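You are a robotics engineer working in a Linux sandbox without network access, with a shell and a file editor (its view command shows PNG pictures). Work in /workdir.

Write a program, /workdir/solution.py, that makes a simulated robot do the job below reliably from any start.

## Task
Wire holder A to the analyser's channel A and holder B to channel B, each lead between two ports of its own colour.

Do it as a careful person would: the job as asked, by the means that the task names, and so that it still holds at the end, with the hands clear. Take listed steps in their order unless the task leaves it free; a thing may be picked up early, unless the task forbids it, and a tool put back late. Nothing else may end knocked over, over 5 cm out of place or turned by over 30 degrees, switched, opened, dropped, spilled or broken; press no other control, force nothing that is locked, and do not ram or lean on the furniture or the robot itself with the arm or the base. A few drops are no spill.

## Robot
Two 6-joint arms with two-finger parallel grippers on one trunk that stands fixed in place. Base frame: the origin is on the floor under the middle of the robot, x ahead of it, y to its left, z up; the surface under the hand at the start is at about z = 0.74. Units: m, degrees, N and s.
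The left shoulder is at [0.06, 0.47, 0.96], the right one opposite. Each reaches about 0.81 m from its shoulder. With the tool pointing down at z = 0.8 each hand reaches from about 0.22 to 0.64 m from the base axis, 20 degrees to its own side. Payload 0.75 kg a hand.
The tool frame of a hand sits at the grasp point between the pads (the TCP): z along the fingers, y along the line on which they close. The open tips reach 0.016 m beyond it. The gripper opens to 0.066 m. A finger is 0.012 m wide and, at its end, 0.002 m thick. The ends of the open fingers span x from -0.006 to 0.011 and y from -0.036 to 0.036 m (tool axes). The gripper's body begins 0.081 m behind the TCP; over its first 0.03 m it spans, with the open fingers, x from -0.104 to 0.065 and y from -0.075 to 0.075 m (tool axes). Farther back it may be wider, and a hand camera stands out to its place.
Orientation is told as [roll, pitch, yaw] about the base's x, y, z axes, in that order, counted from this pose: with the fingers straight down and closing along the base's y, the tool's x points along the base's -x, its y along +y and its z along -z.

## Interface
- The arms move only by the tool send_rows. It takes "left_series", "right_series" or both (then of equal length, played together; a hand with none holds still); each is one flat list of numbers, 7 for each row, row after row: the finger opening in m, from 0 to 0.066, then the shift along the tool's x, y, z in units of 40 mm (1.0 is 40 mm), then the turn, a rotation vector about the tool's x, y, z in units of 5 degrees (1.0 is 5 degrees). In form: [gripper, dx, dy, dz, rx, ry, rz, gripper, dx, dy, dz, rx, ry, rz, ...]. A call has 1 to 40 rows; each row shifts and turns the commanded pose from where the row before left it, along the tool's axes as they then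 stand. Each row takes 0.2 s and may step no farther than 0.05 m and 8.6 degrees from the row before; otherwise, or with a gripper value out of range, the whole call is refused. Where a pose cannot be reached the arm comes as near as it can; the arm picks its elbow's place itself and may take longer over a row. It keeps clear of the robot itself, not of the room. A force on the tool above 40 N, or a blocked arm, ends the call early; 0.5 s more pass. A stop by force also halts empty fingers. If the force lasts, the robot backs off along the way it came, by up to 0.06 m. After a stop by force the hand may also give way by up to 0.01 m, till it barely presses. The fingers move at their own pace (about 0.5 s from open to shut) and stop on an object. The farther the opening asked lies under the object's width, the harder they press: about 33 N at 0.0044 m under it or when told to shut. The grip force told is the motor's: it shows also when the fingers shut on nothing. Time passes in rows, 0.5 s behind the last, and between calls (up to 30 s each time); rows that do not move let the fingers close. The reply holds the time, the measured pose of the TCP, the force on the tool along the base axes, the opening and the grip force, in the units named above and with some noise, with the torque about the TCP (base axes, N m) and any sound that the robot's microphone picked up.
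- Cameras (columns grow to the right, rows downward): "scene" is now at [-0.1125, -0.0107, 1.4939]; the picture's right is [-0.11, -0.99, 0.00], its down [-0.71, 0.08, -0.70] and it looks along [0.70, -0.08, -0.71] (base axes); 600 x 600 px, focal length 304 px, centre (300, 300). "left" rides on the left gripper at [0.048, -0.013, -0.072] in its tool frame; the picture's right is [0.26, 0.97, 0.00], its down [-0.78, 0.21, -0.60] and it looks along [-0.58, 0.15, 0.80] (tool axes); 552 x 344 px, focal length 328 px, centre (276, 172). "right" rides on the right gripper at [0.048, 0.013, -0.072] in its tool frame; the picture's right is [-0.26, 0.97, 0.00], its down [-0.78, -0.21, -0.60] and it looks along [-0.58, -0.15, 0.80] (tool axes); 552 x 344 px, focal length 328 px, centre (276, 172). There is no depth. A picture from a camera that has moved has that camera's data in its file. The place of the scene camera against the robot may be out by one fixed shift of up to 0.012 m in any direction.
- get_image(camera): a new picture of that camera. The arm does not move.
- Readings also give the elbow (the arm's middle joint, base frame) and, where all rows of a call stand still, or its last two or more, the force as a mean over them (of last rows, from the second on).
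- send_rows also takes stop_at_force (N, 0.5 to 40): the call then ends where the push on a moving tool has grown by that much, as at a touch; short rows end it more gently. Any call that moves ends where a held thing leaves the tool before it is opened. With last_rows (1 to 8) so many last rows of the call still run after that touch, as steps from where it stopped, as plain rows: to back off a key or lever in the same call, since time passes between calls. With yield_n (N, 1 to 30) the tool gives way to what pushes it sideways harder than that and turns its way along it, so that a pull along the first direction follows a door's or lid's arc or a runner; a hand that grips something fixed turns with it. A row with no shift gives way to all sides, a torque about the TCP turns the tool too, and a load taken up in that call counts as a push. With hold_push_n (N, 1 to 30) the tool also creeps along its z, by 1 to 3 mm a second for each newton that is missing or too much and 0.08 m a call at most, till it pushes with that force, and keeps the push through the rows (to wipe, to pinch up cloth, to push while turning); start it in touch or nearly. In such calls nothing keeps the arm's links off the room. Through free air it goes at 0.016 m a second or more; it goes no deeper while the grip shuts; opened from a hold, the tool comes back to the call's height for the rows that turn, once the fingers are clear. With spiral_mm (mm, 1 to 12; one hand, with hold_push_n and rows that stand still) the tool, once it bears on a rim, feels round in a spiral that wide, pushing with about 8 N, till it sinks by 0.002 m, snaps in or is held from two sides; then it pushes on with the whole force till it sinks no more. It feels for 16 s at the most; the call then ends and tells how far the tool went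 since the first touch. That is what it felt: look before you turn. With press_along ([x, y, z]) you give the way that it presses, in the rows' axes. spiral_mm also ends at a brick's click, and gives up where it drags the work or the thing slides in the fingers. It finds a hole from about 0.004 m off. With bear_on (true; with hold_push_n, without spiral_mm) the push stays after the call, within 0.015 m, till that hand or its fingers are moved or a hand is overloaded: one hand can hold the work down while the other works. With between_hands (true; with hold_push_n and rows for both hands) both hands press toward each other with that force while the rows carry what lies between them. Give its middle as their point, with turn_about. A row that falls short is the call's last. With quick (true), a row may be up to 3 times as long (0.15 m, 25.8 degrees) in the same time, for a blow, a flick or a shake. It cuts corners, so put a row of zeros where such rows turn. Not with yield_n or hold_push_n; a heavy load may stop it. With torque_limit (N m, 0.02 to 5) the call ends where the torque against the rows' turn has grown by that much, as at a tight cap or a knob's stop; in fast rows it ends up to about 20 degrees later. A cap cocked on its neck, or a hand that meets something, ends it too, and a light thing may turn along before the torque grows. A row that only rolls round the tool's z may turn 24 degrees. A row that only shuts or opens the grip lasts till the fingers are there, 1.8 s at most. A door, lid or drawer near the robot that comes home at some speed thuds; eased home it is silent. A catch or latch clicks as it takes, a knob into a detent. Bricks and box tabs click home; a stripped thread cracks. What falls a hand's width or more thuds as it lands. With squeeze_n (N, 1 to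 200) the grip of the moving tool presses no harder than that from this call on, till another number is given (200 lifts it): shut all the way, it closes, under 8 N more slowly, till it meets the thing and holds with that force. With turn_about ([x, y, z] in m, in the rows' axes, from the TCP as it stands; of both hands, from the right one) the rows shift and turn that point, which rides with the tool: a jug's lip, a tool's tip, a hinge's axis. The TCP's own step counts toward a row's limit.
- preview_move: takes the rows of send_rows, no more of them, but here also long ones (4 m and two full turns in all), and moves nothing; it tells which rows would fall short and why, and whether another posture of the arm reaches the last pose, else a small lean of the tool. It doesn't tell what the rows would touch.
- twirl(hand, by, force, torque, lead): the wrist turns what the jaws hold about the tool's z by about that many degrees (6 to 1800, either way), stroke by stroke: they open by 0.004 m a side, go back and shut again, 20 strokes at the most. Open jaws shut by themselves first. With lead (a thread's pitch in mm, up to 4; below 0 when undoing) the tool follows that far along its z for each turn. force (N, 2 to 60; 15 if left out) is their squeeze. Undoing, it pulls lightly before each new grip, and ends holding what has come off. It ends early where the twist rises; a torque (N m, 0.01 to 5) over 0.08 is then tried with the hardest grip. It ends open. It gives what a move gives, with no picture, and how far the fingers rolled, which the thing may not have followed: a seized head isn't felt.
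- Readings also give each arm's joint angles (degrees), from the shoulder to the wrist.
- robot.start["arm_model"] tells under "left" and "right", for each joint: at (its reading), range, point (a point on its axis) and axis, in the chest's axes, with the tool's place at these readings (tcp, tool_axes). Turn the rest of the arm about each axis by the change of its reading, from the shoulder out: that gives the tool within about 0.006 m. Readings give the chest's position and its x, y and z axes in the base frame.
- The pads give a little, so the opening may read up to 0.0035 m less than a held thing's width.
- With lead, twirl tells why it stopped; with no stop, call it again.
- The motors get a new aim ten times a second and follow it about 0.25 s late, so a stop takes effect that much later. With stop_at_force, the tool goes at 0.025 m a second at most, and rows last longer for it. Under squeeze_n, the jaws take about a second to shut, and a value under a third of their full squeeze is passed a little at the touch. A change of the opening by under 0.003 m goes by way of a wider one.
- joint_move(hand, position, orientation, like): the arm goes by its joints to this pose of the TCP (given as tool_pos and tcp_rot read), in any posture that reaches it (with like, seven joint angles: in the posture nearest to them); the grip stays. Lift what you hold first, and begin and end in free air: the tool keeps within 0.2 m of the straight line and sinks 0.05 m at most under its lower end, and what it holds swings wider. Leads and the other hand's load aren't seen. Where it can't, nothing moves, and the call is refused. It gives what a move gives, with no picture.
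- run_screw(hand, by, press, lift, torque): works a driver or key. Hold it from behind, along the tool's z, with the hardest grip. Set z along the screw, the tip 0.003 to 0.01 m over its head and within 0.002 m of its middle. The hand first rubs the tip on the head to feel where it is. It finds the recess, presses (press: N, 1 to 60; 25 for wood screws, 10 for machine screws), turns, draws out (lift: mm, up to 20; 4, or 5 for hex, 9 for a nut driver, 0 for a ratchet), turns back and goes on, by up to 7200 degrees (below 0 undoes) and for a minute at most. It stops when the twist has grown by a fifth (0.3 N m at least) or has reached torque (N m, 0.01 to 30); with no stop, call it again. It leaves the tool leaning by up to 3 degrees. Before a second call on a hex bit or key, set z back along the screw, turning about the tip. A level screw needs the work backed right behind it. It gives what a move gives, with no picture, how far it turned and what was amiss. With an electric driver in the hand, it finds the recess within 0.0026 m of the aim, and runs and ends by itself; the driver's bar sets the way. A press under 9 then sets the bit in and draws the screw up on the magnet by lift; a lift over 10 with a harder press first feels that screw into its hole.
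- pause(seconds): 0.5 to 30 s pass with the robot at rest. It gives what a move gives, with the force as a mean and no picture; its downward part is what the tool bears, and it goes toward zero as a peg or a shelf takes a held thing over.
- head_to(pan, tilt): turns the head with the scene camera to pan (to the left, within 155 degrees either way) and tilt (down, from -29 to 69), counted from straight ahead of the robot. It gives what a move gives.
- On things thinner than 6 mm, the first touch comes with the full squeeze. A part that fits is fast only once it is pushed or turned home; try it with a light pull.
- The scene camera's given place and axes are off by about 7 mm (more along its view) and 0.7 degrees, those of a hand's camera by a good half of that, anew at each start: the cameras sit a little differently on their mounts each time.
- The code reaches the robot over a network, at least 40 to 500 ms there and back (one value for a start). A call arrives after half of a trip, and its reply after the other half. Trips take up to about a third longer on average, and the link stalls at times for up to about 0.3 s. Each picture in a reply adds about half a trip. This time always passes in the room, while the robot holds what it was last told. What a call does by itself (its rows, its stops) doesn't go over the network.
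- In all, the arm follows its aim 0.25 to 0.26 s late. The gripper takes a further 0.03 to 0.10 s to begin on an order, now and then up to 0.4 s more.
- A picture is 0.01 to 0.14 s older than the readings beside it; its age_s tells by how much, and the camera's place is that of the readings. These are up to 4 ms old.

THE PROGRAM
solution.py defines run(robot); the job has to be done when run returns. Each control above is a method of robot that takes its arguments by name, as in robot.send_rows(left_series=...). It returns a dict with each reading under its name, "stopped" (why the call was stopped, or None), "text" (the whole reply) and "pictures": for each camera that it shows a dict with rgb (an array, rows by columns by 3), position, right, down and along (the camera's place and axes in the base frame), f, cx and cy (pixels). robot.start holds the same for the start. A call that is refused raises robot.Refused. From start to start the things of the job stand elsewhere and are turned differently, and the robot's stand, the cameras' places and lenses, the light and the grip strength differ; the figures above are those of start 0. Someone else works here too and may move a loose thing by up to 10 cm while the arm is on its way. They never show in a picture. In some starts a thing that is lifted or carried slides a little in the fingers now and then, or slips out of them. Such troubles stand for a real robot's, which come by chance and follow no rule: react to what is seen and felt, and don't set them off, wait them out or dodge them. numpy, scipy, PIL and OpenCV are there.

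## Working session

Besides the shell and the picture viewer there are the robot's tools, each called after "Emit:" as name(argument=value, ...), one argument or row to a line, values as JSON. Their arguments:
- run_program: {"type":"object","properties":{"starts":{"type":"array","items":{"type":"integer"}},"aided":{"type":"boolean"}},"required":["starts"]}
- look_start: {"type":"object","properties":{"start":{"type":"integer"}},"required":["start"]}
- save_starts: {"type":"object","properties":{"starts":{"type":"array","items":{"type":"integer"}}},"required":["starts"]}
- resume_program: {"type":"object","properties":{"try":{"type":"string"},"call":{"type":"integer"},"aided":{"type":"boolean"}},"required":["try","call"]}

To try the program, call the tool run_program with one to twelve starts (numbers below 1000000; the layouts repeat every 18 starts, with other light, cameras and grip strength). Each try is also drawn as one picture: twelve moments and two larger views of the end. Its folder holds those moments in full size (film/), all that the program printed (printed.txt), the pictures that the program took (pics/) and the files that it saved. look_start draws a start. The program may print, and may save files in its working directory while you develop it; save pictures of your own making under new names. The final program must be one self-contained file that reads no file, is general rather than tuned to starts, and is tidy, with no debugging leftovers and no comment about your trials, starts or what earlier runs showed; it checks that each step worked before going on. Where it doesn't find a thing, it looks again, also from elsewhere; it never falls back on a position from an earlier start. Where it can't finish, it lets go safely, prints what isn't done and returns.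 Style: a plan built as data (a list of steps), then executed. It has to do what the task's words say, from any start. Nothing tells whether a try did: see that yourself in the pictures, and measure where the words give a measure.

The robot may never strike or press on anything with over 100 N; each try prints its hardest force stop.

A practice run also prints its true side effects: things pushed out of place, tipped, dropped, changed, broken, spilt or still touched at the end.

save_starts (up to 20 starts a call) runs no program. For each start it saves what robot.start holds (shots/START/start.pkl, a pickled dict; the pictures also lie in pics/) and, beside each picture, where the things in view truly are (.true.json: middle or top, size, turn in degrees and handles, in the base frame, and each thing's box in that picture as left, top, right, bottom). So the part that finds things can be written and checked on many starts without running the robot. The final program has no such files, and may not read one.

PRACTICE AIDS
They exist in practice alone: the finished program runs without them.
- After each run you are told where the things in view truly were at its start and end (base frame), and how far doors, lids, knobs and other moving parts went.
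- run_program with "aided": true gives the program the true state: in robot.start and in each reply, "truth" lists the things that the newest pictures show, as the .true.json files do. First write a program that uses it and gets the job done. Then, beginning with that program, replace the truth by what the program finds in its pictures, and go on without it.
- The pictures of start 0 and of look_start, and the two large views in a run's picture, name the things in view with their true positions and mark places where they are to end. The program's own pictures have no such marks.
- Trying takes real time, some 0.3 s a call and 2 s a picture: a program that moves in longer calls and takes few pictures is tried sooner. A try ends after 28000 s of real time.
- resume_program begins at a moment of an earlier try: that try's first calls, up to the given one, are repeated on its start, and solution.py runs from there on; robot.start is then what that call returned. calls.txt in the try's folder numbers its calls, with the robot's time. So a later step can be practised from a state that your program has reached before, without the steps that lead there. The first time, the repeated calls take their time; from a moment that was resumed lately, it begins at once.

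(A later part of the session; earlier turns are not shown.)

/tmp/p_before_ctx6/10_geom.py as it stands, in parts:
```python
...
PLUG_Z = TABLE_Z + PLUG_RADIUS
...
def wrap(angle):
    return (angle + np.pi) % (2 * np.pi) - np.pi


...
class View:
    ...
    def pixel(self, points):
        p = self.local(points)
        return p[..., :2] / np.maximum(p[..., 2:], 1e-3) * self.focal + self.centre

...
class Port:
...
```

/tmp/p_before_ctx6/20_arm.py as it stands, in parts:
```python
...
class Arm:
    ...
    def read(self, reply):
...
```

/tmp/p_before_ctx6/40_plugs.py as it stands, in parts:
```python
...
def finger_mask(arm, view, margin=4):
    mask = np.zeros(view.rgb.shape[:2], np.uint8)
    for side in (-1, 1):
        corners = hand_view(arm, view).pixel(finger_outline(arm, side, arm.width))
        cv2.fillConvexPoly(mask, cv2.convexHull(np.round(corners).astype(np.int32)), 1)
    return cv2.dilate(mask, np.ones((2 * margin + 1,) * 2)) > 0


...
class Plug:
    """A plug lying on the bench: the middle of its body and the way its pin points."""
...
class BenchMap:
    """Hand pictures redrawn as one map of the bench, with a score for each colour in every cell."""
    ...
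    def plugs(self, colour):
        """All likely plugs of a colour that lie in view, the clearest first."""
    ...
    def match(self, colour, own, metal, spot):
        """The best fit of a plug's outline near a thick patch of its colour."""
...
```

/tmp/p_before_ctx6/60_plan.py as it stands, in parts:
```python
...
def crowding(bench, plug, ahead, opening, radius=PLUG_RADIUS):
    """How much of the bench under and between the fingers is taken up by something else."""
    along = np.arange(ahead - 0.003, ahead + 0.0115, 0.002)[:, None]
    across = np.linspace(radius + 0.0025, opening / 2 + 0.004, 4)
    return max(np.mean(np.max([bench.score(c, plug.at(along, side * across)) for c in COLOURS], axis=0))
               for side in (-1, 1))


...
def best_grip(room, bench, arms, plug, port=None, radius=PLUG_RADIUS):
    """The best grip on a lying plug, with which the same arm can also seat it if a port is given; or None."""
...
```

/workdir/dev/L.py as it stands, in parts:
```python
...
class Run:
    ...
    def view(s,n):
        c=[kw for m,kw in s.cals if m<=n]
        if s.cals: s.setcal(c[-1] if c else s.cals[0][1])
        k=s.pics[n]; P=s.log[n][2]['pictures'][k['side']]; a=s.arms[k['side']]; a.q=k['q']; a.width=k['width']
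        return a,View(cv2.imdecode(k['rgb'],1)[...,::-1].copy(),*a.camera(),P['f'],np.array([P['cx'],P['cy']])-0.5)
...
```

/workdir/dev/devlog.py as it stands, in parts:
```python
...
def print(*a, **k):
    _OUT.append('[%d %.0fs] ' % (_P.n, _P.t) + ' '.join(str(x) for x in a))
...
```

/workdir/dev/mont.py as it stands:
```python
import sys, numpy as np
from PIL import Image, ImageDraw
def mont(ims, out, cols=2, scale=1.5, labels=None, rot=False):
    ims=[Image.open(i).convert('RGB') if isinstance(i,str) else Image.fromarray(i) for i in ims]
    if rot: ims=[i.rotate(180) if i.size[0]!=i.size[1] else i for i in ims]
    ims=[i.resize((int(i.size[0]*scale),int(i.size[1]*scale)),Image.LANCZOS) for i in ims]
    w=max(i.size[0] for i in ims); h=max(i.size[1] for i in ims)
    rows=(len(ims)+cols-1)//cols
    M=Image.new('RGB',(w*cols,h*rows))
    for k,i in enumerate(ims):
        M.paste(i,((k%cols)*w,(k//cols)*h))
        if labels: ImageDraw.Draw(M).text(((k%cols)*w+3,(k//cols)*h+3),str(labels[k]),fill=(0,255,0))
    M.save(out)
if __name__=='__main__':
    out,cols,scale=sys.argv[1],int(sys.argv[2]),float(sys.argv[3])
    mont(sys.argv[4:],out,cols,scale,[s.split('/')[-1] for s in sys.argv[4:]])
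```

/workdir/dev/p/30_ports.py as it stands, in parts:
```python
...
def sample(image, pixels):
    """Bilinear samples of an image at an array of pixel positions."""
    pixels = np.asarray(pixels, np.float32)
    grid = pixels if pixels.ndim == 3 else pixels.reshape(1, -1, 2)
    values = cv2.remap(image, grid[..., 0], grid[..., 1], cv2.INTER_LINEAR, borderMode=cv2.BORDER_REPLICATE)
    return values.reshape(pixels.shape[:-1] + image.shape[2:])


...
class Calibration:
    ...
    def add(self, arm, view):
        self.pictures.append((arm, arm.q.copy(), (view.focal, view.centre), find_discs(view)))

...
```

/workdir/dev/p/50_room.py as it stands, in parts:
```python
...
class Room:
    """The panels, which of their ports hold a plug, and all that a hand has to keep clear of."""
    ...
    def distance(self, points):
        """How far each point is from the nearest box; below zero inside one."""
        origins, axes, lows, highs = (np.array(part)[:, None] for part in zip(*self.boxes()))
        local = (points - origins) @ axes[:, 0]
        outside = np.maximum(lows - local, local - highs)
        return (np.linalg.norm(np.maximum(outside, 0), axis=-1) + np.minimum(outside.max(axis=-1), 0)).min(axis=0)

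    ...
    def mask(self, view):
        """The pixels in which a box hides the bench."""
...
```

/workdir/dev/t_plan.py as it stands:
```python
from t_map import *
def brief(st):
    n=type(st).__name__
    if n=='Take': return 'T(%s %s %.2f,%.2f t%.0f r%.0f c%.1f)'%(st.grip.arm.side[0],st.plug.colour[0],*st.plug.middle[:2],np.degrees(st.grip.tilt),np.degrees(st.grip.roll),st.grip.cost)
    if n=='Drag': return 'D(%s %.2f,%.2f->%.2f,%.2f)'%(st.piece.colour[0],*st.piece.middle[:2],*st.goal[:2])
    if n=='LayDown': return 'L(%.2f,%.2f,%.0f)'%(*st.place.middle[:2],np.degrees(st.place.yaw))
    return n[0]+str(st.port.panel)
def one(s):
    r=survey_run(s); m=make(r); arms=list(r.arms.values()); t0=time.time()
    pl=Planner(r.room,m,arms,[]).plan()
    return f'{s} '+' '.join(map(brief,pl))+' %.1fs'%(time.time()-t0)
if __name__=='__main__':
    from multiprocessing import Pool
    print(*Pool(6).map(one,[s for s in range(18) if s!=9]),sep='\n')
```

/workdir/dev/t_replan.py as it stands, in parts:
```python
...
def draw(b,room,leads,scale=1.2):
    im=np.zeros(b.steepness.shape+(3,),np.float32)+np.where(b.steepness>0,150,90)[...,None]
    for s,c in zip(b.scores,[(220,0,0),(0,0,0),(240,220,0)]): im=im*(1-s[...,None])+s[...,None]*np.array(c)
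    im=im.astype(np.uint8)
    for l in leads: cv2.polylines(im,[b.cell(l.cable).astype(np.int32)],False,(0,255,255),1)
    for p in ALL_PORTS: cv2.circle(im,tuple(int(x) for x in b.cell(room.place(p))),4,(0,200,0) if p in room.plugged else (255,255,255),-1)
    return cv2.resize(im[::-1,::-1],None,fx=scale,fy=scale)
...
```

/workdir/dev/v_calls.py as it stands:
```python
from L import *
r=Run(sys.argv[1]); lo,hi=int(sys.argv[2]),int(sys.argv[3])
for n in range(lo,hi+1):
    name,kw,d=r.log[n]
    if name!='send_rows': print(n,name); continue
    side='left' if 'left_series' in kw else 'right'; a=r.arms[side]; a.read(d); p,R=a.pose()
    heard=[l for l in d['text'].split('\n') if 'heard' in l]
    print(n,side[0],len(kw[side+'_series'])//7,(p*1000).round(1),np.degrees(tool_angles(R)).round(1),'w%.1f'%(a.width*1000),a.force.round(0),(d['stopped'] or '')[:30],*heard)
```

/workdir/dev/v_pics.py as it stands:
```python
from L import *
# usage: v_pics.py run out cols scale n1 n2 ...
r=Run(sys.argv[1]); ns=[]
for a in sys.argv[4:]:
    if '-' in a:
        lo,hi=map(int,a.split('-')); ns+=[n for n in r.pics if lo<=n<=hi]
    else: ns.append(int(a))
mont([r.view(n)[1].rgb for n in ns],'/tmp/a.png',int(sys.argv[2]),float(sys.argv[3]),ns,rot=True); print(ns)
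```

View /tmp/a.png

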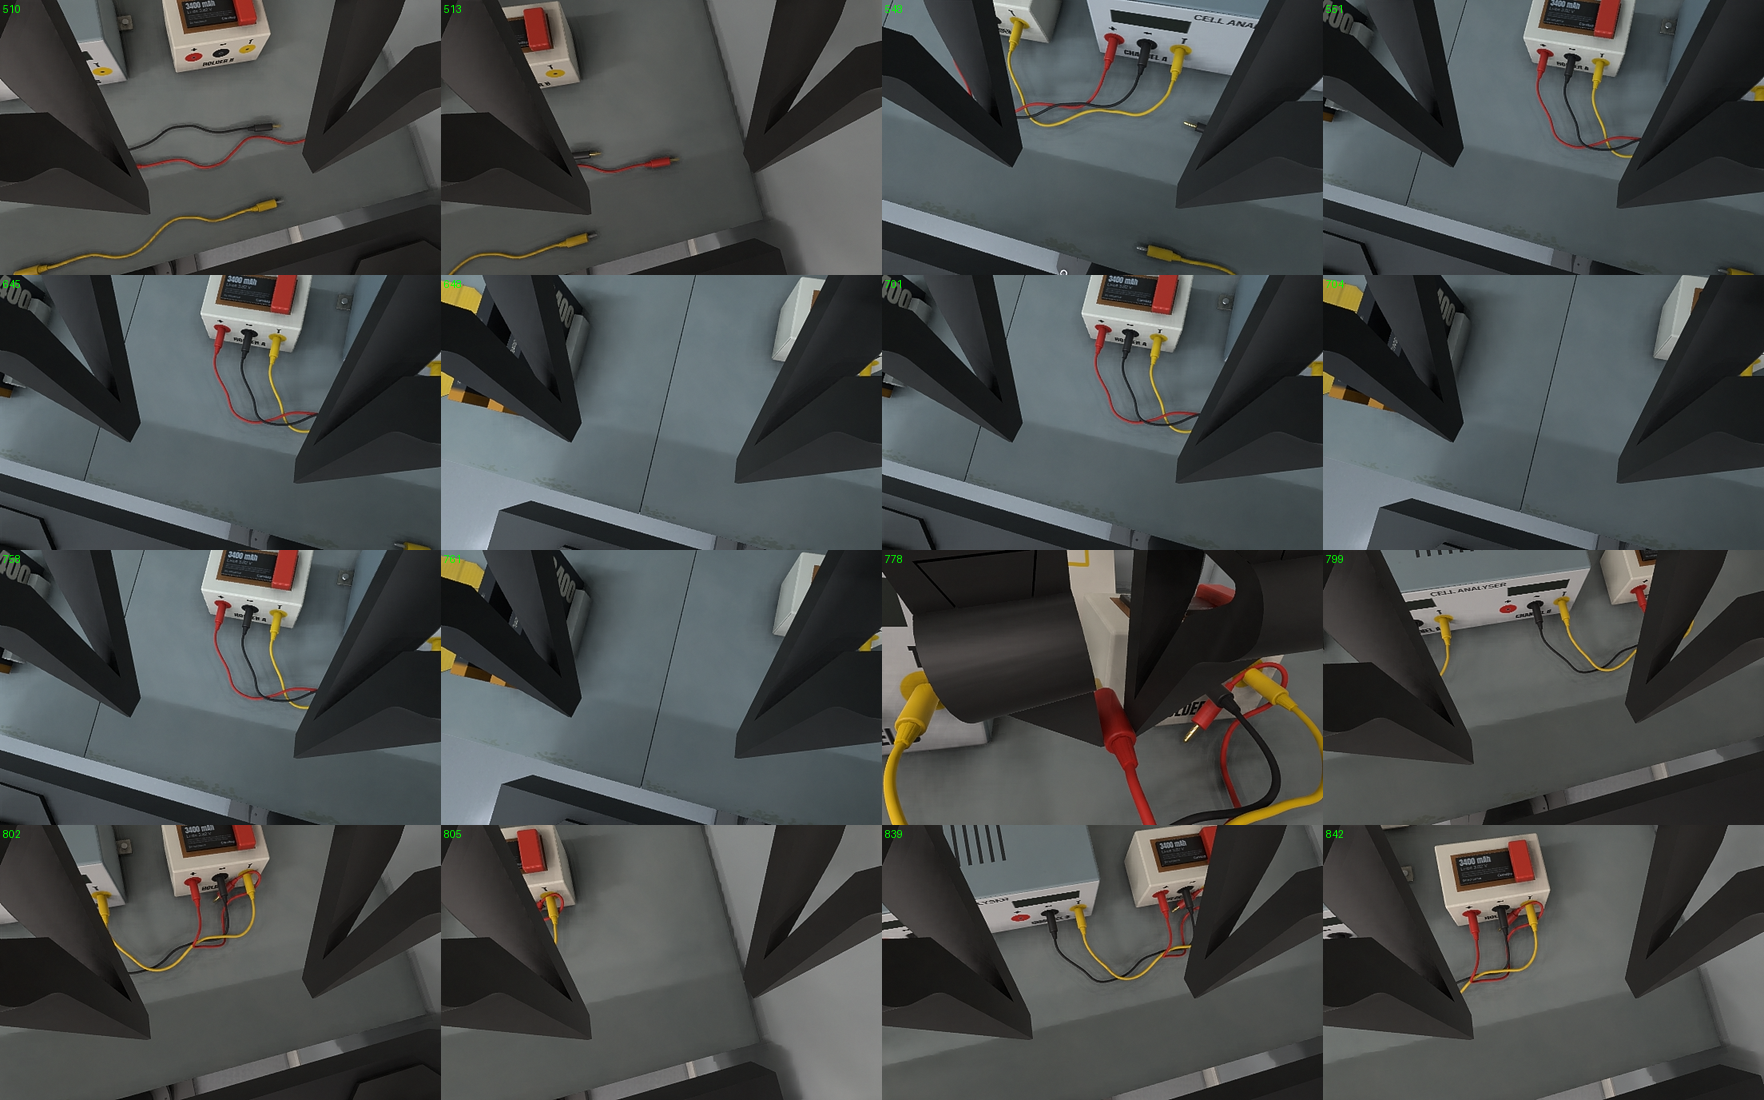

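```bash
cd /workdir/dev; rm -f /tmp/a.png; python3 t_replan.py 019_start300 513 554 648 704 761 | cut -c1-200; cp /tmp/a.png /tmp/b.png; rm /tmp/a.png;  python3 v_pics.py 019_start300 4 0.8 537 540 543 631 634 637 687 690 693 709 721 744 747 750 766
```

```text
red [('1.19', [[0.33, -0.18], [0.31, -0.5]])] []
black [('1.08', [[0.38, -0.06], [0.34, -0.39]])] []
yellow [('1.05', [[0.22, -0.04], [0.23, -0.36]])] []
  4.2+1 T(r r 0.33,-0.18 t18 r8 c0.2) L
  5.4+1 T(r b 0.34,-0.39 t18 r0 c1.3) L
  0.3+10 T(r r 0.31,-0.50 t18 r0 c0.1) S3 T(r r 0.33,-0.18 t18 r8 c0.2) S2
  1.3+10 T(r r 0.33,-0.18 t18 r8 c0.2) S2
  1.7+10 T(r b 0.38,-0.06 t18 r-8 c0.5) S2 T(r b 0.34,-0.39 t18 r0 c1.5) S3
  1.9+10 T(r b 0.34,-0.39 t18 r0 c1.5) S3 T(r b 0.38,-0.06 t18 r-8 c0.5) S2
  1.8+20 T(r y 0.22,-0.04 t18 r21 c1.1) S2 T(r y 0.23,-0.36 t11 r-15 c0.9) S3
red [] [[0.29, -0.5]]
black [('1.08', [[0.38, -0.07], [0.34, -0.39]])] []
yellow [('0.96', [[0.22, -0.04], [0.23, -0.36]])] []
  0.8+0 T(r b 0.34,-0.39 t18 r0 c0.3) S3 T(r b 0.38,-0.07 t18 r-8 c0.6) S2
  0.9+0 T(r b 0.38,-0.07 t18 r-8 c0.6) S2 T(r b 0.34,-0.39 t18 r0 c0.3) S3
  4.2+1 T(r b 0.34,-0.39 t18 r0 c0.1) L
  9.2+1 T(r y 0.23,-0.36 t11 r-15 c4.5) L
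  9.5+1 D(y 0.24,-0.26->0.30,-0.19)
  9.6+1 D(y 0.23,-0.32->0.30,-0.26)
  9.7+1 D(y 0.23,-0.30->0.30,-0.24)
red [] [[0.29, -0.5]]
black [] []
yellow [('0.98', [[0.22, -0.04], [0.23, -0.37]])] []
  5.7+0 T(r y 0.22,-0.04 t18 r21 c1.3) S2
  6.4+0 T(r r 0.29,-0.50 t18 r0 c1.4) S3
  9.0+0 T(r y 0.23,-0.37 t11 r-15 c6.1) S3
  9.6+1 D(y 0.23,-0.32->0.30,-0.26)
  9.6+1 D(y 0.23,-0.28->0.30,-0.21)
  9.7+1 D(y 0.23,-0.30->0.30,-0.24)
  9.8+1 D(y 0.24,-0.27->0.30,-0.19)
red [] [[0.29, -0.5]]
black [] []
yellow [('0.64', [2, [0.23, -0.36]])] []
  2.8+0 T(r y 0.23,-0.36 t5 r-15 c3.2) S3
  4.7+1 T(r y 0.23,-0.36 t11 r-15 c3.1) L
  5.2+1 D(y 0.24,-0.28->0.30,-0.22)
  6.3+0 T(r r 0.29,-0.50 t18 r0 c1.2) S3
  5.3+1 D(y 0.23,-0.30->0.27,-0.15)
  5.3+1 D(y 0.27,-0.26->0.37,-0.47)
  5.6+1 D(y 0.25,-0.27->0.37,-0.45)
red [] [[0.3, -0.51]]
black [] []
yellow [] []
  5.6+0 T(r r 0.30,-0.51 t18 r0 c0.6) S3
[537, 540, 543, 631, 634, 637, 687, 690, 693, 709, 721, 744, 747, 750, 766]
```

View /tmp/a.png

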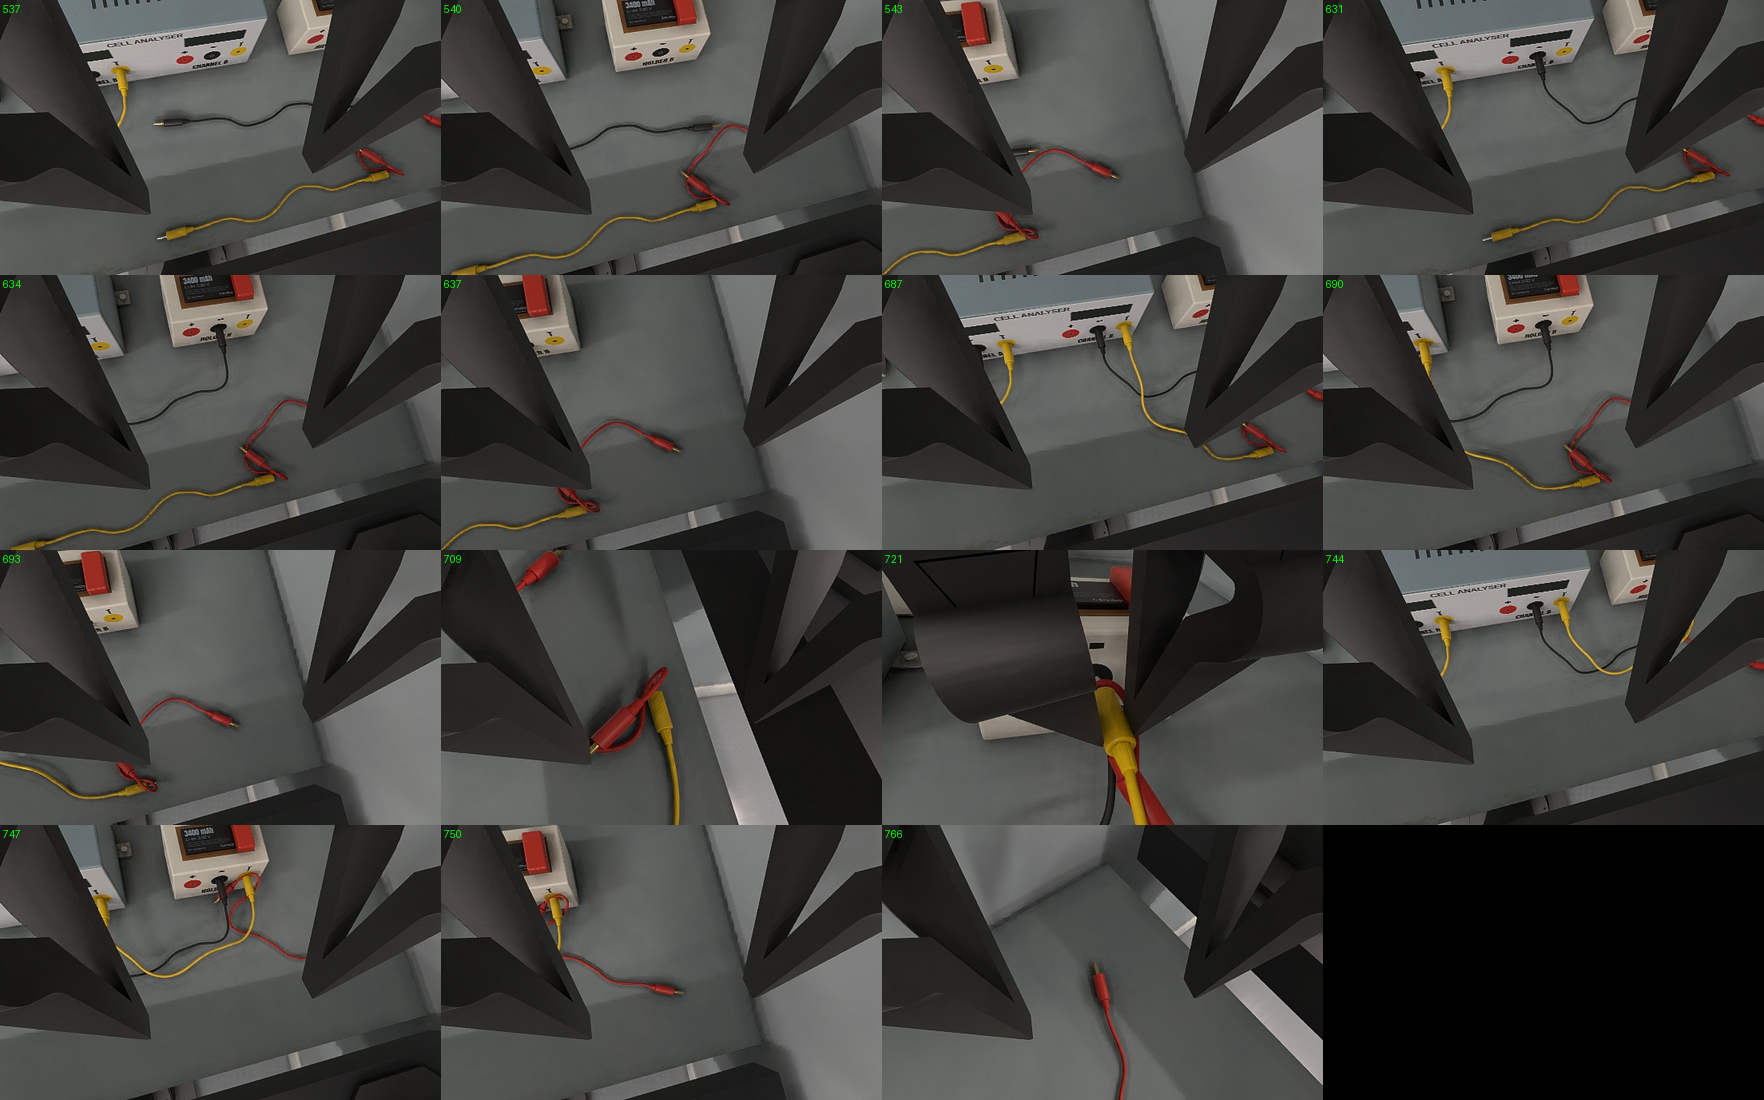

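```bash
cd /workdir/dev; grep -v "fit \|pinched\|pushed True" ../runs/019_start304/out.txt | grep "PLAN\|anew\|Lett\|gaps" | cut -c1-190; echo; grep -v "pinched\|pushed True" ../runs/019_start305/out.txt | tail -22 | cut -c1-190
```

```text
[117 170s] PLAN Take(black [ 0.515 -0.552] yaw-88 s1.08 r t11 r8 a-6 c0.3) Seat(3black) Take(black [ 0.508 -0.222] yaw92 s1.20 r t26 r-21 a-6 c2.1) Seat(2black)
[210 279s] PLAN Take(yellow [0.491 0.239] yaw84 s1.18 l t18 r-8 a-6 c0.2) Seat(0yellow) Take(yellow [ 0.457 -0.084] yaw-94 s1.13 r t18 r15 a-6 c0.9) Seat(1yellow)
[299 386s] PLAN Take(red [0.404 0.332] yaw86 s1.19 l t18 r0 a-6 c0.2) Seat(0red) Take(red [0.386 0.006] yaw-92 s1.19 l t26 r0 a-8 c1.1) Seat(1red)
[381 488s] PLAN Take(yellow [ 0.354 -0.6  ] yaw-90 s0.97 r t18 r0 a-6 c0.5) Seat(3yellow) Take(yellow [ 0.343 -0.271] yaw94 s1.16 r t18 r0 a-6 c0.7) Seat(2yellow)
[469 594s] PLAN Take(red [ 0.388 -0.444] yaw-92 s1.19 r t18 r0 a-6 c0.6) Seat(3red)
[524 662s] PLAN Take(red [ 0.393 -0.137] yaw106 s1.20 r t18 r0 a-6 c0.6) Seat(2red)
[581 731s] PLAN Take(black [0.438 0.18 ] yaw106 s1.18 l t18 r0 a-6 c0.0) Seat(0black)
[635 798s] PLAN Take(black [ 0.516 -0.122] yaw-66 s1.09 r t26 r33 a-10 c3.9) Seat(1black)
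[638 803s] Planning anew: the black plug is not where it was.
[658 826s] PLAN Take(black [ 0.515 -0.123] yaw-68 s1.14 r t26 r27 a-10 c3.7) Seat(1black)
[663 835s] Planning anew: the black plug is not where it was.
[683 858s] PLAN Drag(black [0.462 0.044] -> [0.343 0.127] l)
[691 874s] Planning anew: the left arm was stopped on its way: stopped in row 11 (left hand): the force on the tool passed its limit at 40 N (the readings are from after the stop); the comma
[700 885s]    gaps 0 [0, -1, None]
[703 890s]    gaps 1 [2, None, 2]
[708 899s]    gaps 2 [0, 1, 0]
[711 902s]    gaps 3 [1, 2, 0]
[731 924s] PLAN Take(yellow [0.508 0.108] yaw30 s1.03 l t18 r0 a-10 c0.9) LayDown([0.393 0.127] yaw90)
[734 930s] Planning anew: the yellow plug is not free to be gripped.
[754 952s] PLAN Take(yellow [0.51  0.109] yaw30 s1.07 l t18 r0 a-10 c1.3) LayDown([0.393 0.127] yaw90)
[759 960s] Planning anew: the yellow plug is not free to be gripped.
[779 983s] PLAN Take(black [ 0.489 -0.078] yaw-48 s0.90 r t18 r8 a-1 c3.7) LayDown([ 0.444 -0.122] yaw-90)
[791 1003s] Planning anew: the fingers did not get hold of the black lead.
[814 1029s] PLAN Drag(black [ 0.464 -0.046] -> [ 0.377 -0.033] l)
[852 1080s] PLAN Take(yellow [0.509 0.108] yaw30 s1.13 l t18 r0 a-1 c1.3) Seat(0yellow)
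[868 1101s] Planning anew: the left arm finds no clear way.
[869 1103s] Letting go: the left arm finds no clear way.
[875 1114s]    gaps 0 [1, 0, None]
[895 1140s] PLAN Take(yellow [0.508 0.113] yaw34 s1.15 l t18 r0 a-8 c0.9) Seat(0yellow)
[900 1149s] Planning anew: the yellow plug is not free to be gripped.
[920 1172s] PLAN Drag(yellow [0.426 0.053] -> [ 0.377 -0.015] l)
[958 1222s] PLAN Take(yellow [0.45  0.051] yaw34 s1.06 l t18 r0 a-10 c1.3) Seat(0yellow)
[963 1229s] Planning anew: the yellow plug is not free to be gripped.
[983 1252s] PLAN Take(yellow [0.45  0.052] yaw34 s1.05 l t18 r0 a-6 c0.9) Seat(0yellow)
[988 1260s] Planning anew: the yellow plug is not free to be gripped.
[1008 1282s] PLAN Take(yellow [0.449 0.051] yaw34 s1.08 l t18 r0 a-6 c1.2) Seat(0yellow)
[1013 1292s] Planning anew: the yellow plug is not free to be gripped.
[1033 1314s] PLAN Drag(yellow [0.414 0.025] -> [ 0.41  -0.051] r)
[1069 1361s] PLAN Take(yellow [ 0.446 -0.018] yaw34 s1.02 l t18 r-15 a-1 c4.2) Seat(0yellow)
[1121 1421s] PLAN Take(black [ 0.396 -0.071] yaw-68 s1.11 r t18 r0 a-6 c0.2) Seat(1black)
[1160 1468s]    gaps 3 [1, 3, 1]
[1163 1472s]    gaps 2 [0, 1, 0]
[1168 1481s]    gaps 1 [2, 0, 2]
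[1171 1484s]    gaps 0 [0, 1, 1]

[754 946s] PLAN Take(black [0.37  0.137] yaw142 s0.96 r t18 r-33 a-10 c3.4) Seat(1black)
[754 946s]   Take(black [0.37  0.137] yaw142 s0.96 r t18 r-33 a-10 c3.4)
[765 965s]   Seat(1black)
[768 973s]    fit black 0.81 along -2.4 across 0.0 side -0.5 pitch -16.0
[768 973s] Planning anew: the black port of channel A cannot be reached with this grip.
[768 973s]   LayDown([ 0.339 -0.025] yaw0)
[783 995s]    gaps 1 [1, None, 0]
[803 1019s] PLAN Take(black [0.373 0.211] yaw82 s1.15 l t18 r0 a-6 c0.1) Seat(0black) Take(black [ 0.337 -0.024] yaw-6 s1.01 l t18 r0 a-10 c0.4) Seat(1black)
[803 1019s]   Take(black [0.373 0.211] yaw82 s1.15 l t18 r0 a-6 c0.1)
[816 1038s]   Seat(0black)
[819 1043s]    fit black 0.88 along -1.0 across 0.1 side 0.1 pitch -0.0
[836 1059s]   Take(black [ 0.337 -0.024] yaw-6 s1.01 l t18 r0 a-10 c0.4)
[839 1062s] Planning anew: the black plug is not where it was.
[859 1084s] PLAN Take(black [0.348 0.021] yaw-54 s1.10 l t18 r0 a-6 c0.0) Seat(1black)
[859 1084s]   Take(black [0.348 0.021] yaw-54 s1.10 l t18 r0 a-6 c0.0)
[872 1101s]   Seat(1black)
[875 1105s]    fit black 0.81 along 1.2 across 1.6 side 0.1 pitch 6.4
[898 1129s]    gaps 0 [2, 2, 1]
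[901 1131s]    gaps 1 [1, 1, 0]
[906 1142s]    gaps 2 [0, 0, -1]
[909 1145s]    gaps 3 [1, 1, 0]
[911 1150s] Both holders are wired.
```

```bash
cd /workdir/dev; rm -f /tmp/a.png; python3 t_replan.py 019_start304 117 210 299 635 683 | cut -c1-200
```

```text
red [('1.20', [[0.39, -0.12], [0.39, -0.44]]), ('1.18', [[0.39, 0.01], [0.41, 0.33]])] []
black [('1.08', [[0.51, -0.22], [0.52, -0.55]]), ('1.09', [[0.44, 0.18], [0.52, -0.14]])] []
yellow [('1.10', [[0.49, 0.24], [0.46, -0.08]]), ('1.02', [[0.34, -0.27], [0.35, -0.6]])] []
  2.0+0 T(r b 0.52,-0.55 t11 r8 c0.3) S3 T(r b 0.51,-0.22 t26 r-21 c2.1) S2
  2.8+0 T(r b 0.51,-0.22 t26 r-21 c2.1) S2
  4.5+1 T(r y 0.46,-0.08 t11 r8 c0.4) L
  5.1+2 T(r b 0.52,-0.14 t18 r21 c1.1) L
  6.4+1 T(r b 0.51,-0.22 t26 r-21 c2.0) L
  0.9+10 T(l y 0.49,0.24 t18 r-8 c0.2) S0 T(r y 0.46,-0.08 t18 r15 c0.8) S1
  1.3+10 T(r r 0.39,-0.12 t18 r0 c0.7) S2 T(r r 0.39,-0.44 t18 r0 c0.7) S3
red [('1.19', [[0.39, 0.01], [0.4, 0.33]]), ('1.17', [[0.39, -0.11], [0.39, -0.44]])] []
black [('1.12', [[0.44, 0.18], [0.52, -0.14]])] []
yellow [('1.13', [[0.49, 0.24], [0.46, -0.08]]), ('1.00', [[0.34, -0.27], [0.35, -0.6]])] []
  0.8+0 T(l y 0.49,0.24 t18 r-8 c0.2) S0 T(r y 0.46,-0.08 t18 r15 c0.9) S1
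  1.5+0 T(r r 0.39,-0.11 t18 r0 c0.9) S2 T(r r 0.39,-0.44 t18 r0 c0.6) S3
  1.5+0 T(r r 0.39,-0.44 t18 r0 c0.6) S3
  1.6+0 T(r y 0.35,-0.60 t18 r0 c0.5) S3 T(r y 0.34,-0.27 t18 r0 c1.3) S2
  1.6+0 T(r y 0.46,-0.08 t18 r15 c0.9) S1
  2.3+0 T(r y 0.34,-0.27 t18 r0 c1.3) S2
  4.5+1 T(r y 0.46,-0.08 t11 r8 c0.4) L
red [('1.19', [[0.39, 0.01], [0.4, 0.33]]), ('1.18', [[0.39, -0.12], [0.39, -0.44]])] []
black [('1.09', [[0.44, 0.18], [0.52, -0.14]])] []
yellow [('1.00', [[0.34, -0.27], [0.35, -0.6]])] []
  1.1+0 T(l r 0.40,0.33 t18 r0 c0.2) S0 T(l r 0.39,0.01 t26 r0 c1.1) S1
  1.6+0 T(r r 0.39,-0.12 t18 r0 c0.9) S2 T(r r 0.39,-0.44 t18 r0 c0.8) S3
  1.7+0 T(r r 0.39,-0.44 t18 r0 c0.8) S3
  2.0+0 T(r y 0.35,-0.60 t11 r-8 c1.1) S3 T(r y 0.34,-0.27 t18 r0 c1.2) S2
  2.1+0 T(l r 0.39,0.01 t26 r0 c1.1) S1
  2.4+0 T(r y 0.34,-0.27 t18 r0 c1.2) S2
  3.5+0 T(l b 0.44,0.18 t18 r0 c0.3) S0
red [] []
black [('0.98', [0, [0.52, -0.12]])] []
yellow [] []
  0.9+0 T(r b 0.52,-0.12 t26 r33 c3.9) S1
  2.9+1 T(r b 0.52,-0.12 t26 r33 c3.8) L
red [] []
black [('0.97', [0, [0.52, -0.12]])] []
yellow [] []
  0.9+0 T(r b 0.52,-0.12 t26 r33 c3.9) S1
  2.9+1 T(r b 0.52,-0.12 t26 r33 c3.8) L
```

View /tmp/a.png

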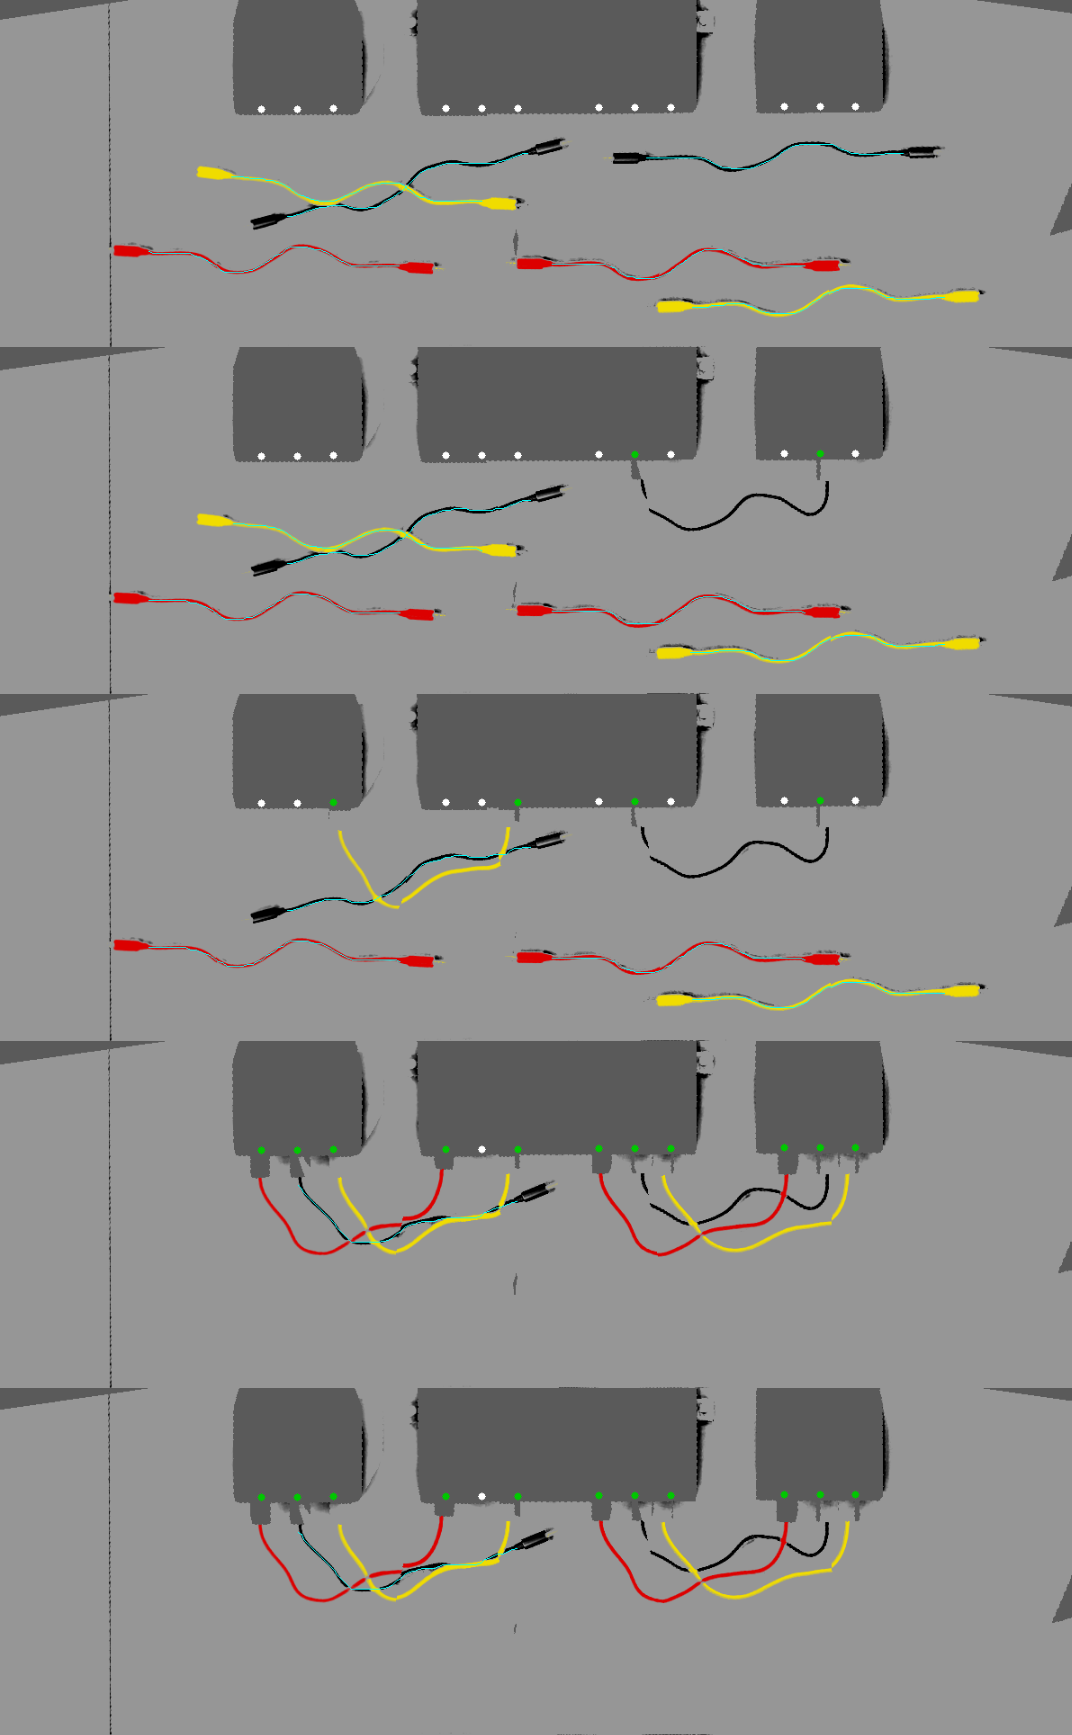

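```bash
cd /workdir/dev; rm -f /tmp/a.png;  python3 v_pics.py 019_start304 4 0.8 638 663 700 703 734 759 784 857 900 963 988 1013 1074 1126 1160 1168; python3 v_calls.py 019_start304 683 694 | cut -c1-200;  python3 v_calls.py 019_start304 862 872 | cut -c1-200
```

```text
683 get_image
684 joint_move
685 l 20 [463.5  41.2 789.4] [-68.7  18.6   0.2] w10.8 [ 2. -2.  2.] 
686 l 3 [461.9  42.4 771.5] [-68.7  18.2   0.2] w10.8 [ 1. -1.  3.] 
687 l 2 [462.8  43.1 763. ] [-68.5  18.    0.1] w10.7 [-4.  4.  2.] 
688 l 2 [464.2  42.4 758.2] [-68.6  18.1   0. ] w10.7 [-8.  8.  5.] 
689 l 1 [464.6  42.2 758. ] [-68.5  18.2   0.3] w10.8 [ 7. -6.  1.] 
690 l 6 [464.7  42.1 758.3] [-68.4  18.4   0.4] w2.3 [-2.  2. -0.] 
691 l 15 [426.7  67.4 808.1] [-66.8  25.1   2.7] w2.3 [-1. -3. -0.] stopped in row 11 (left hand): heard: pop
692 l 1 [428.   67.7 808.9] [-67.   24.8   2.7] w2.3 [ 3. -4. -3.] 
693 l 4 [428.2  71.6 808.6] [-67.3  23.8   2.7] w20.3 [-6.  3. -2.] 
694 l 3 [422.8  89.2 841.3] [-67.6  22.8   2.8] w20.3 [ 7. -6. -3.] 
862 l 1 [503.3 106.  769.3] [29.9 18.   0.1] w23.1 [ 9. -8. -5.] 
863 l 1 [505.4 104.1 769. ] [30.1 18.4 -0.7] w23.1 [-3.  4.  2.] 
864 l 2 [504.3 104.5 758. ] [29.8 18.1 -0.1] w22.6 [-12.  12.   5.] 
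865 l 1 [504.5 104.1 758. ] [29.9 18.1 -0.3] w23.3 [  6. -10.  -0.] 
866 l 6 [504.8 104.  758.4] [30.  18.1 -0.3] w11.0 [-5.  6.  0.] 
867 l 3 [502.5 108.2 777.3] [30.  17.9  0.5] w11.0 [ 9. -9. -5.] 
868 joint_move
869 joint_move
870 l 1 [501.1 108.9 778.2] [30.1 17.7  0.9] w11.0 [-3.  4.  0.] 
871 l 4 [501.2 108.7 778.6] [30.2 17.7  0.9] w20.2 [-3.  3. -1.] 
872 l 3 [489.7 103.5 809.5] [30.1 17.5  1.7] w20.2 [-2.  2. -5.] Traceback (most recent call last):
  File "/workdir/dev/v_pics.py", line 8, in <module>
    mont([r.view(n)[1].rgb for n in ns],'/tmp/a.png',int(sys.argv[2]),float(sys.argv[3]),ns,rot=True); print(ns)
          ~~~~~~^^^
  File "/workdir/dev/L.py", line 22, in view
    k=s.pics[n]; P=s.log[n][2]['pictures'][k['side']]; a=s.arms[k['side']]; a.q=k['q']; a.width=k['width']
      ~~~~~~^^^
KeyError: 784
```

View /tmp/a.png

```text
The path /tmp/a.png does not exist. Please provide a valid path.
```

```bash
cd /workdir/dev; rm -f /tmp/a.png;  python3 v_pics.py 019_start304 4 0.8 638 663 700 703 734 759 780-790 853-861 900 963 988 1013 1070-1080 1122-1130 1160 1168
```

```text
[638, 663, 700, 703, 734, 759, 782, 857, 900, 963, 988, 1013, 1072, 1124, 1160, 1168]
```

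View /tmp/a.png

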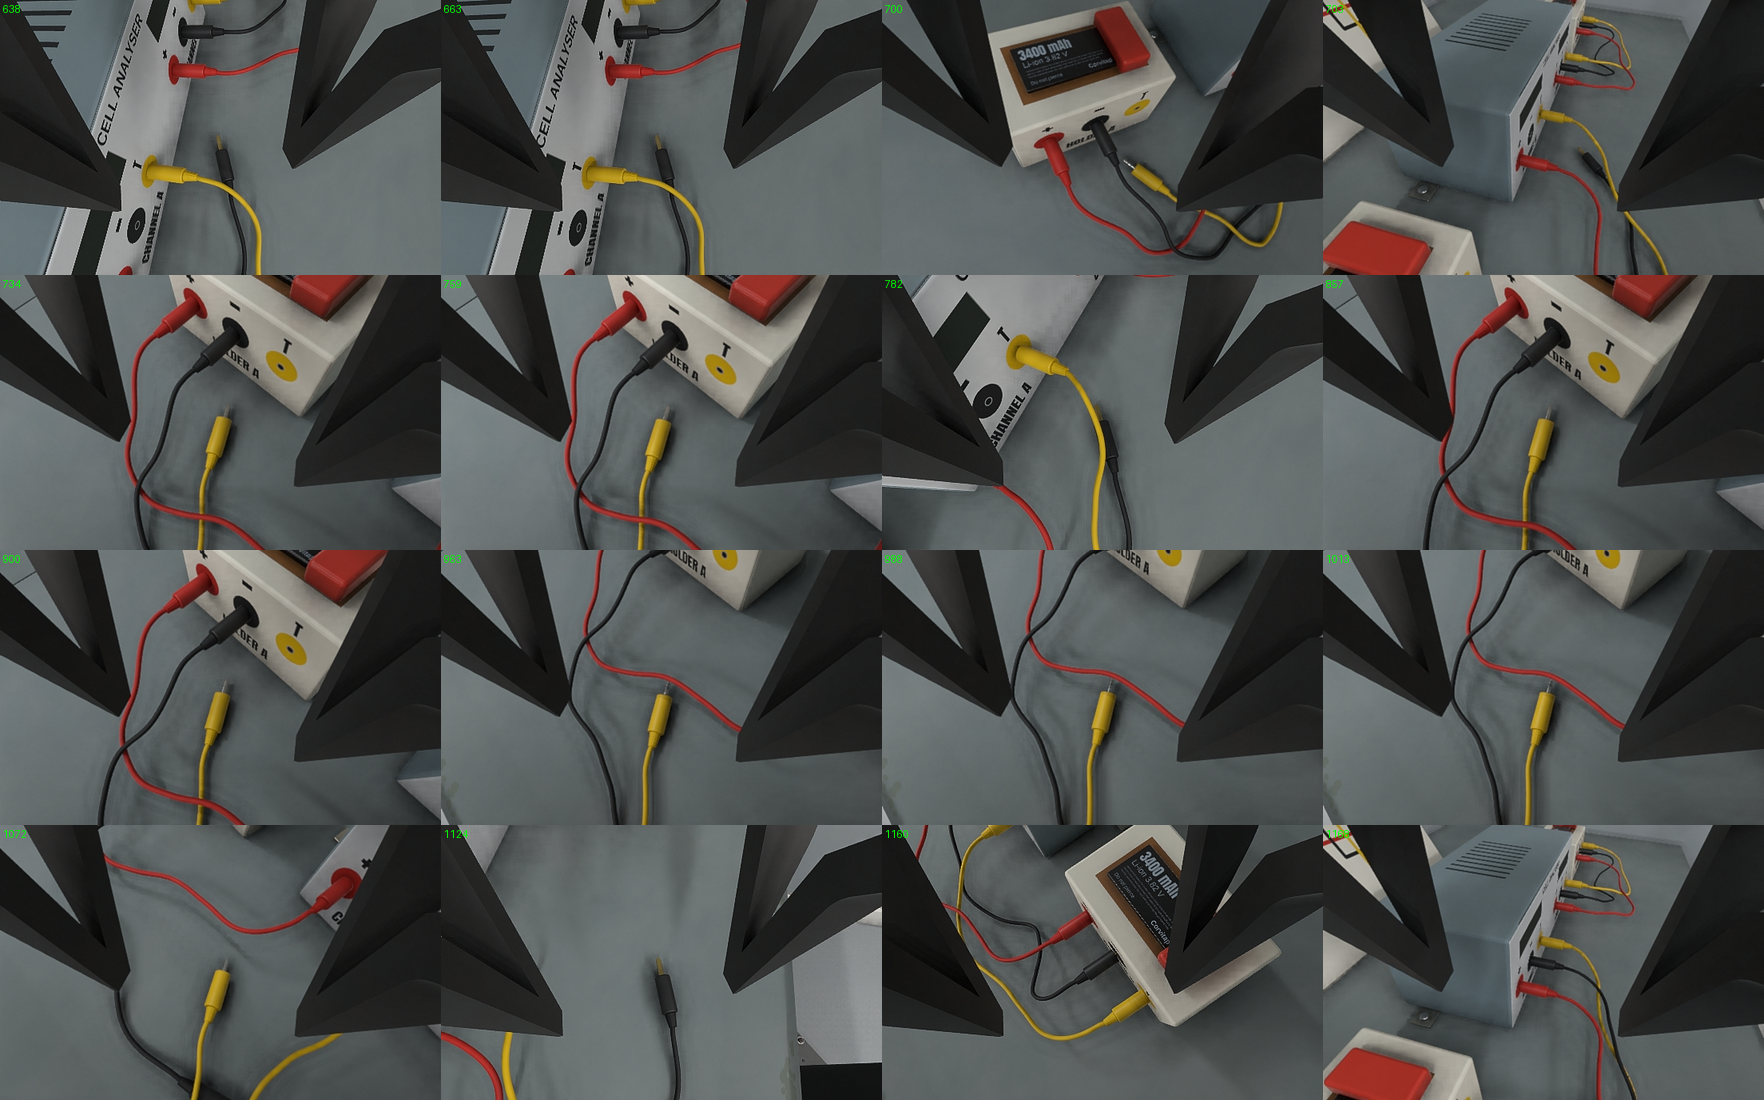

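```bash
cd /workdir/dev; cat > t_near.py <<'E'
from L import *
import re
from t_replan import draw
def cases(path):
    txt=open(f'/workdir/runs/{path}/out.txt').read().split('\n'); last=None
    for l in txt:
        m=re.match(r'\[(\d+) \d+s\]   Take\((\w+) \[\s*(\S+)\s+(\S+)\s*\] yaw(\S+) s\S+ (\w) t(\S+) r(\S+) a(\S+) c([\d.]+)',l)
        if m: last=m
        k=re.match(r'\[(\d+) \d+s\] Planning anew: the \w+ plug is not (where|free)',l)
        if k: yield int(k.group(1)),k.group(2),last
if __name__=='__main__':
  ims=[];labs=[]
  for path in sys.argv[1:]:
    r=Run(path)
    for n,why,m in cases(path):
        if n not in r.pics: continue
        kw=[kw for q,t,kw in r.notes if t=='plan' and q<=n][-1]
        a,v=r.view(n); room=Room(r.panels); room.plugged={Port(*p) for p in kw['plugged']}
        plug=Plug(m.group(2),np.array([float(m.group(3)),float(m.group(4)),PLUG_Z]),np.radians(float(m.group(5))))
        near=BenchMap(plug.middle-0.07,plug.middle+0.07); near.add(v,finger_mask(a,v)|room.mask(v))
        found=near.plugs(plug.colour)
        p=min(found,key=lambda p:distance(p.middle,plug.middle),default=None)
        g=p and best_grip(room,near,[a],p)
        print(path[-3:],n,why,plug.colour,'plan c',m.group(10),'found',p and '%.0fmm %.0fdeg s%.2f'%(1000*distance(p.middle,plug.middle),np.degrees(wrap(p.yaw-plug.yaw)),p.score),g and 'c%.1f crowd %.2f'%(g.cost,crowding(near,p,g.ahead,g.opening)))
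        raw=sample(v.rgb,v.pixel(near.points))[::-1,::-1]
        ims.append(np.hstack([cv2.resize(raw,(210,210)),cv2.resize(draw(near,room,[],1),(210,210))])); labs.append(f'{path[-3:]} {n} {why}')
  mont(ims,'/tmp/a.png',4,1.0,labs)
E
rm -f /tmp/a.png; python3 t_near.py $(grep -l "plug is not" ../runs/01[6-9]*/out.txt | cut -d/ -f3)
```

```text
108 391 free black plan c 2.1 found 3mm -4deg s0.99 c4.1 crowd 0.43
108 416 free black plan c 1.6 found 4mm -4deg s0.99 c4.0 crowd 0.43
110 822 where yellow plan c 2.5 found 35mm -10deg s0.95 c2.8 crowd 0.30
201 336 free yellow plan c 1.1 found 11mm -28deg s0.95 c3.6 crowd 0.40
202 572 where yellow plan c 2.3 found 9mm -44deg s1.14 c0.6 crowd 0.08
208 714 where yellow plan c 0.6 found 28mm -4deg s1.12 c1.1 crowd 0.09
210 619 free red plan c 1.6 found 1mm -2deg s1.20 c3.8 crowd 0.45
214 603 free yellow plan c 3.0 found 4mm -6deg s1.11 c4.6 crowd 0.48
226 324 free red plan c 0.8 found 0mm 0deg s1.20 c2.7 crowd 0.31
226 382 where yellow plan c 0.7 found 27mm -4deg s1.15 c1.3 crowd 0.12
221 327 free red plan c 0.4 found 17mm -30deg s1.20 c2.4 crowd 0.24
304 638 where black plan c 3.9 found 1mm 0deg s1.06 c3.5 crowd 0.00
304 663 where black plan c 3.7 found 5mm -174deg s0.99 c4.2 crowd 0.00
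304 734 free yellow plan c 0.9 found 2mm -4deg s1.00 c4.0 crowd 0.50
304 759 free yellow plan c 1.3 found 2mm -4deg s1.00 c3.9 crowd 0.48
304 900 free yellow plan c 0.9 found 1mm 2deg s1.03 c3.4 crowd 0.41
304 963 free yellow plan c 1.3 found 2mm 0deg s1.01 c4.0 crowd 0.50
304 988 free yellow plan c 0.9 found 1mm 2deg s1.01 c4.1 crowd 0.48
304 1013 free yellow plan c 1.2 found 4mm 2deg s1.00 c4.1 crowd 0.50
305 839 where black plan c 0.4 found 43mm -52deg s0.79 c0.9 crowd 0.09
```

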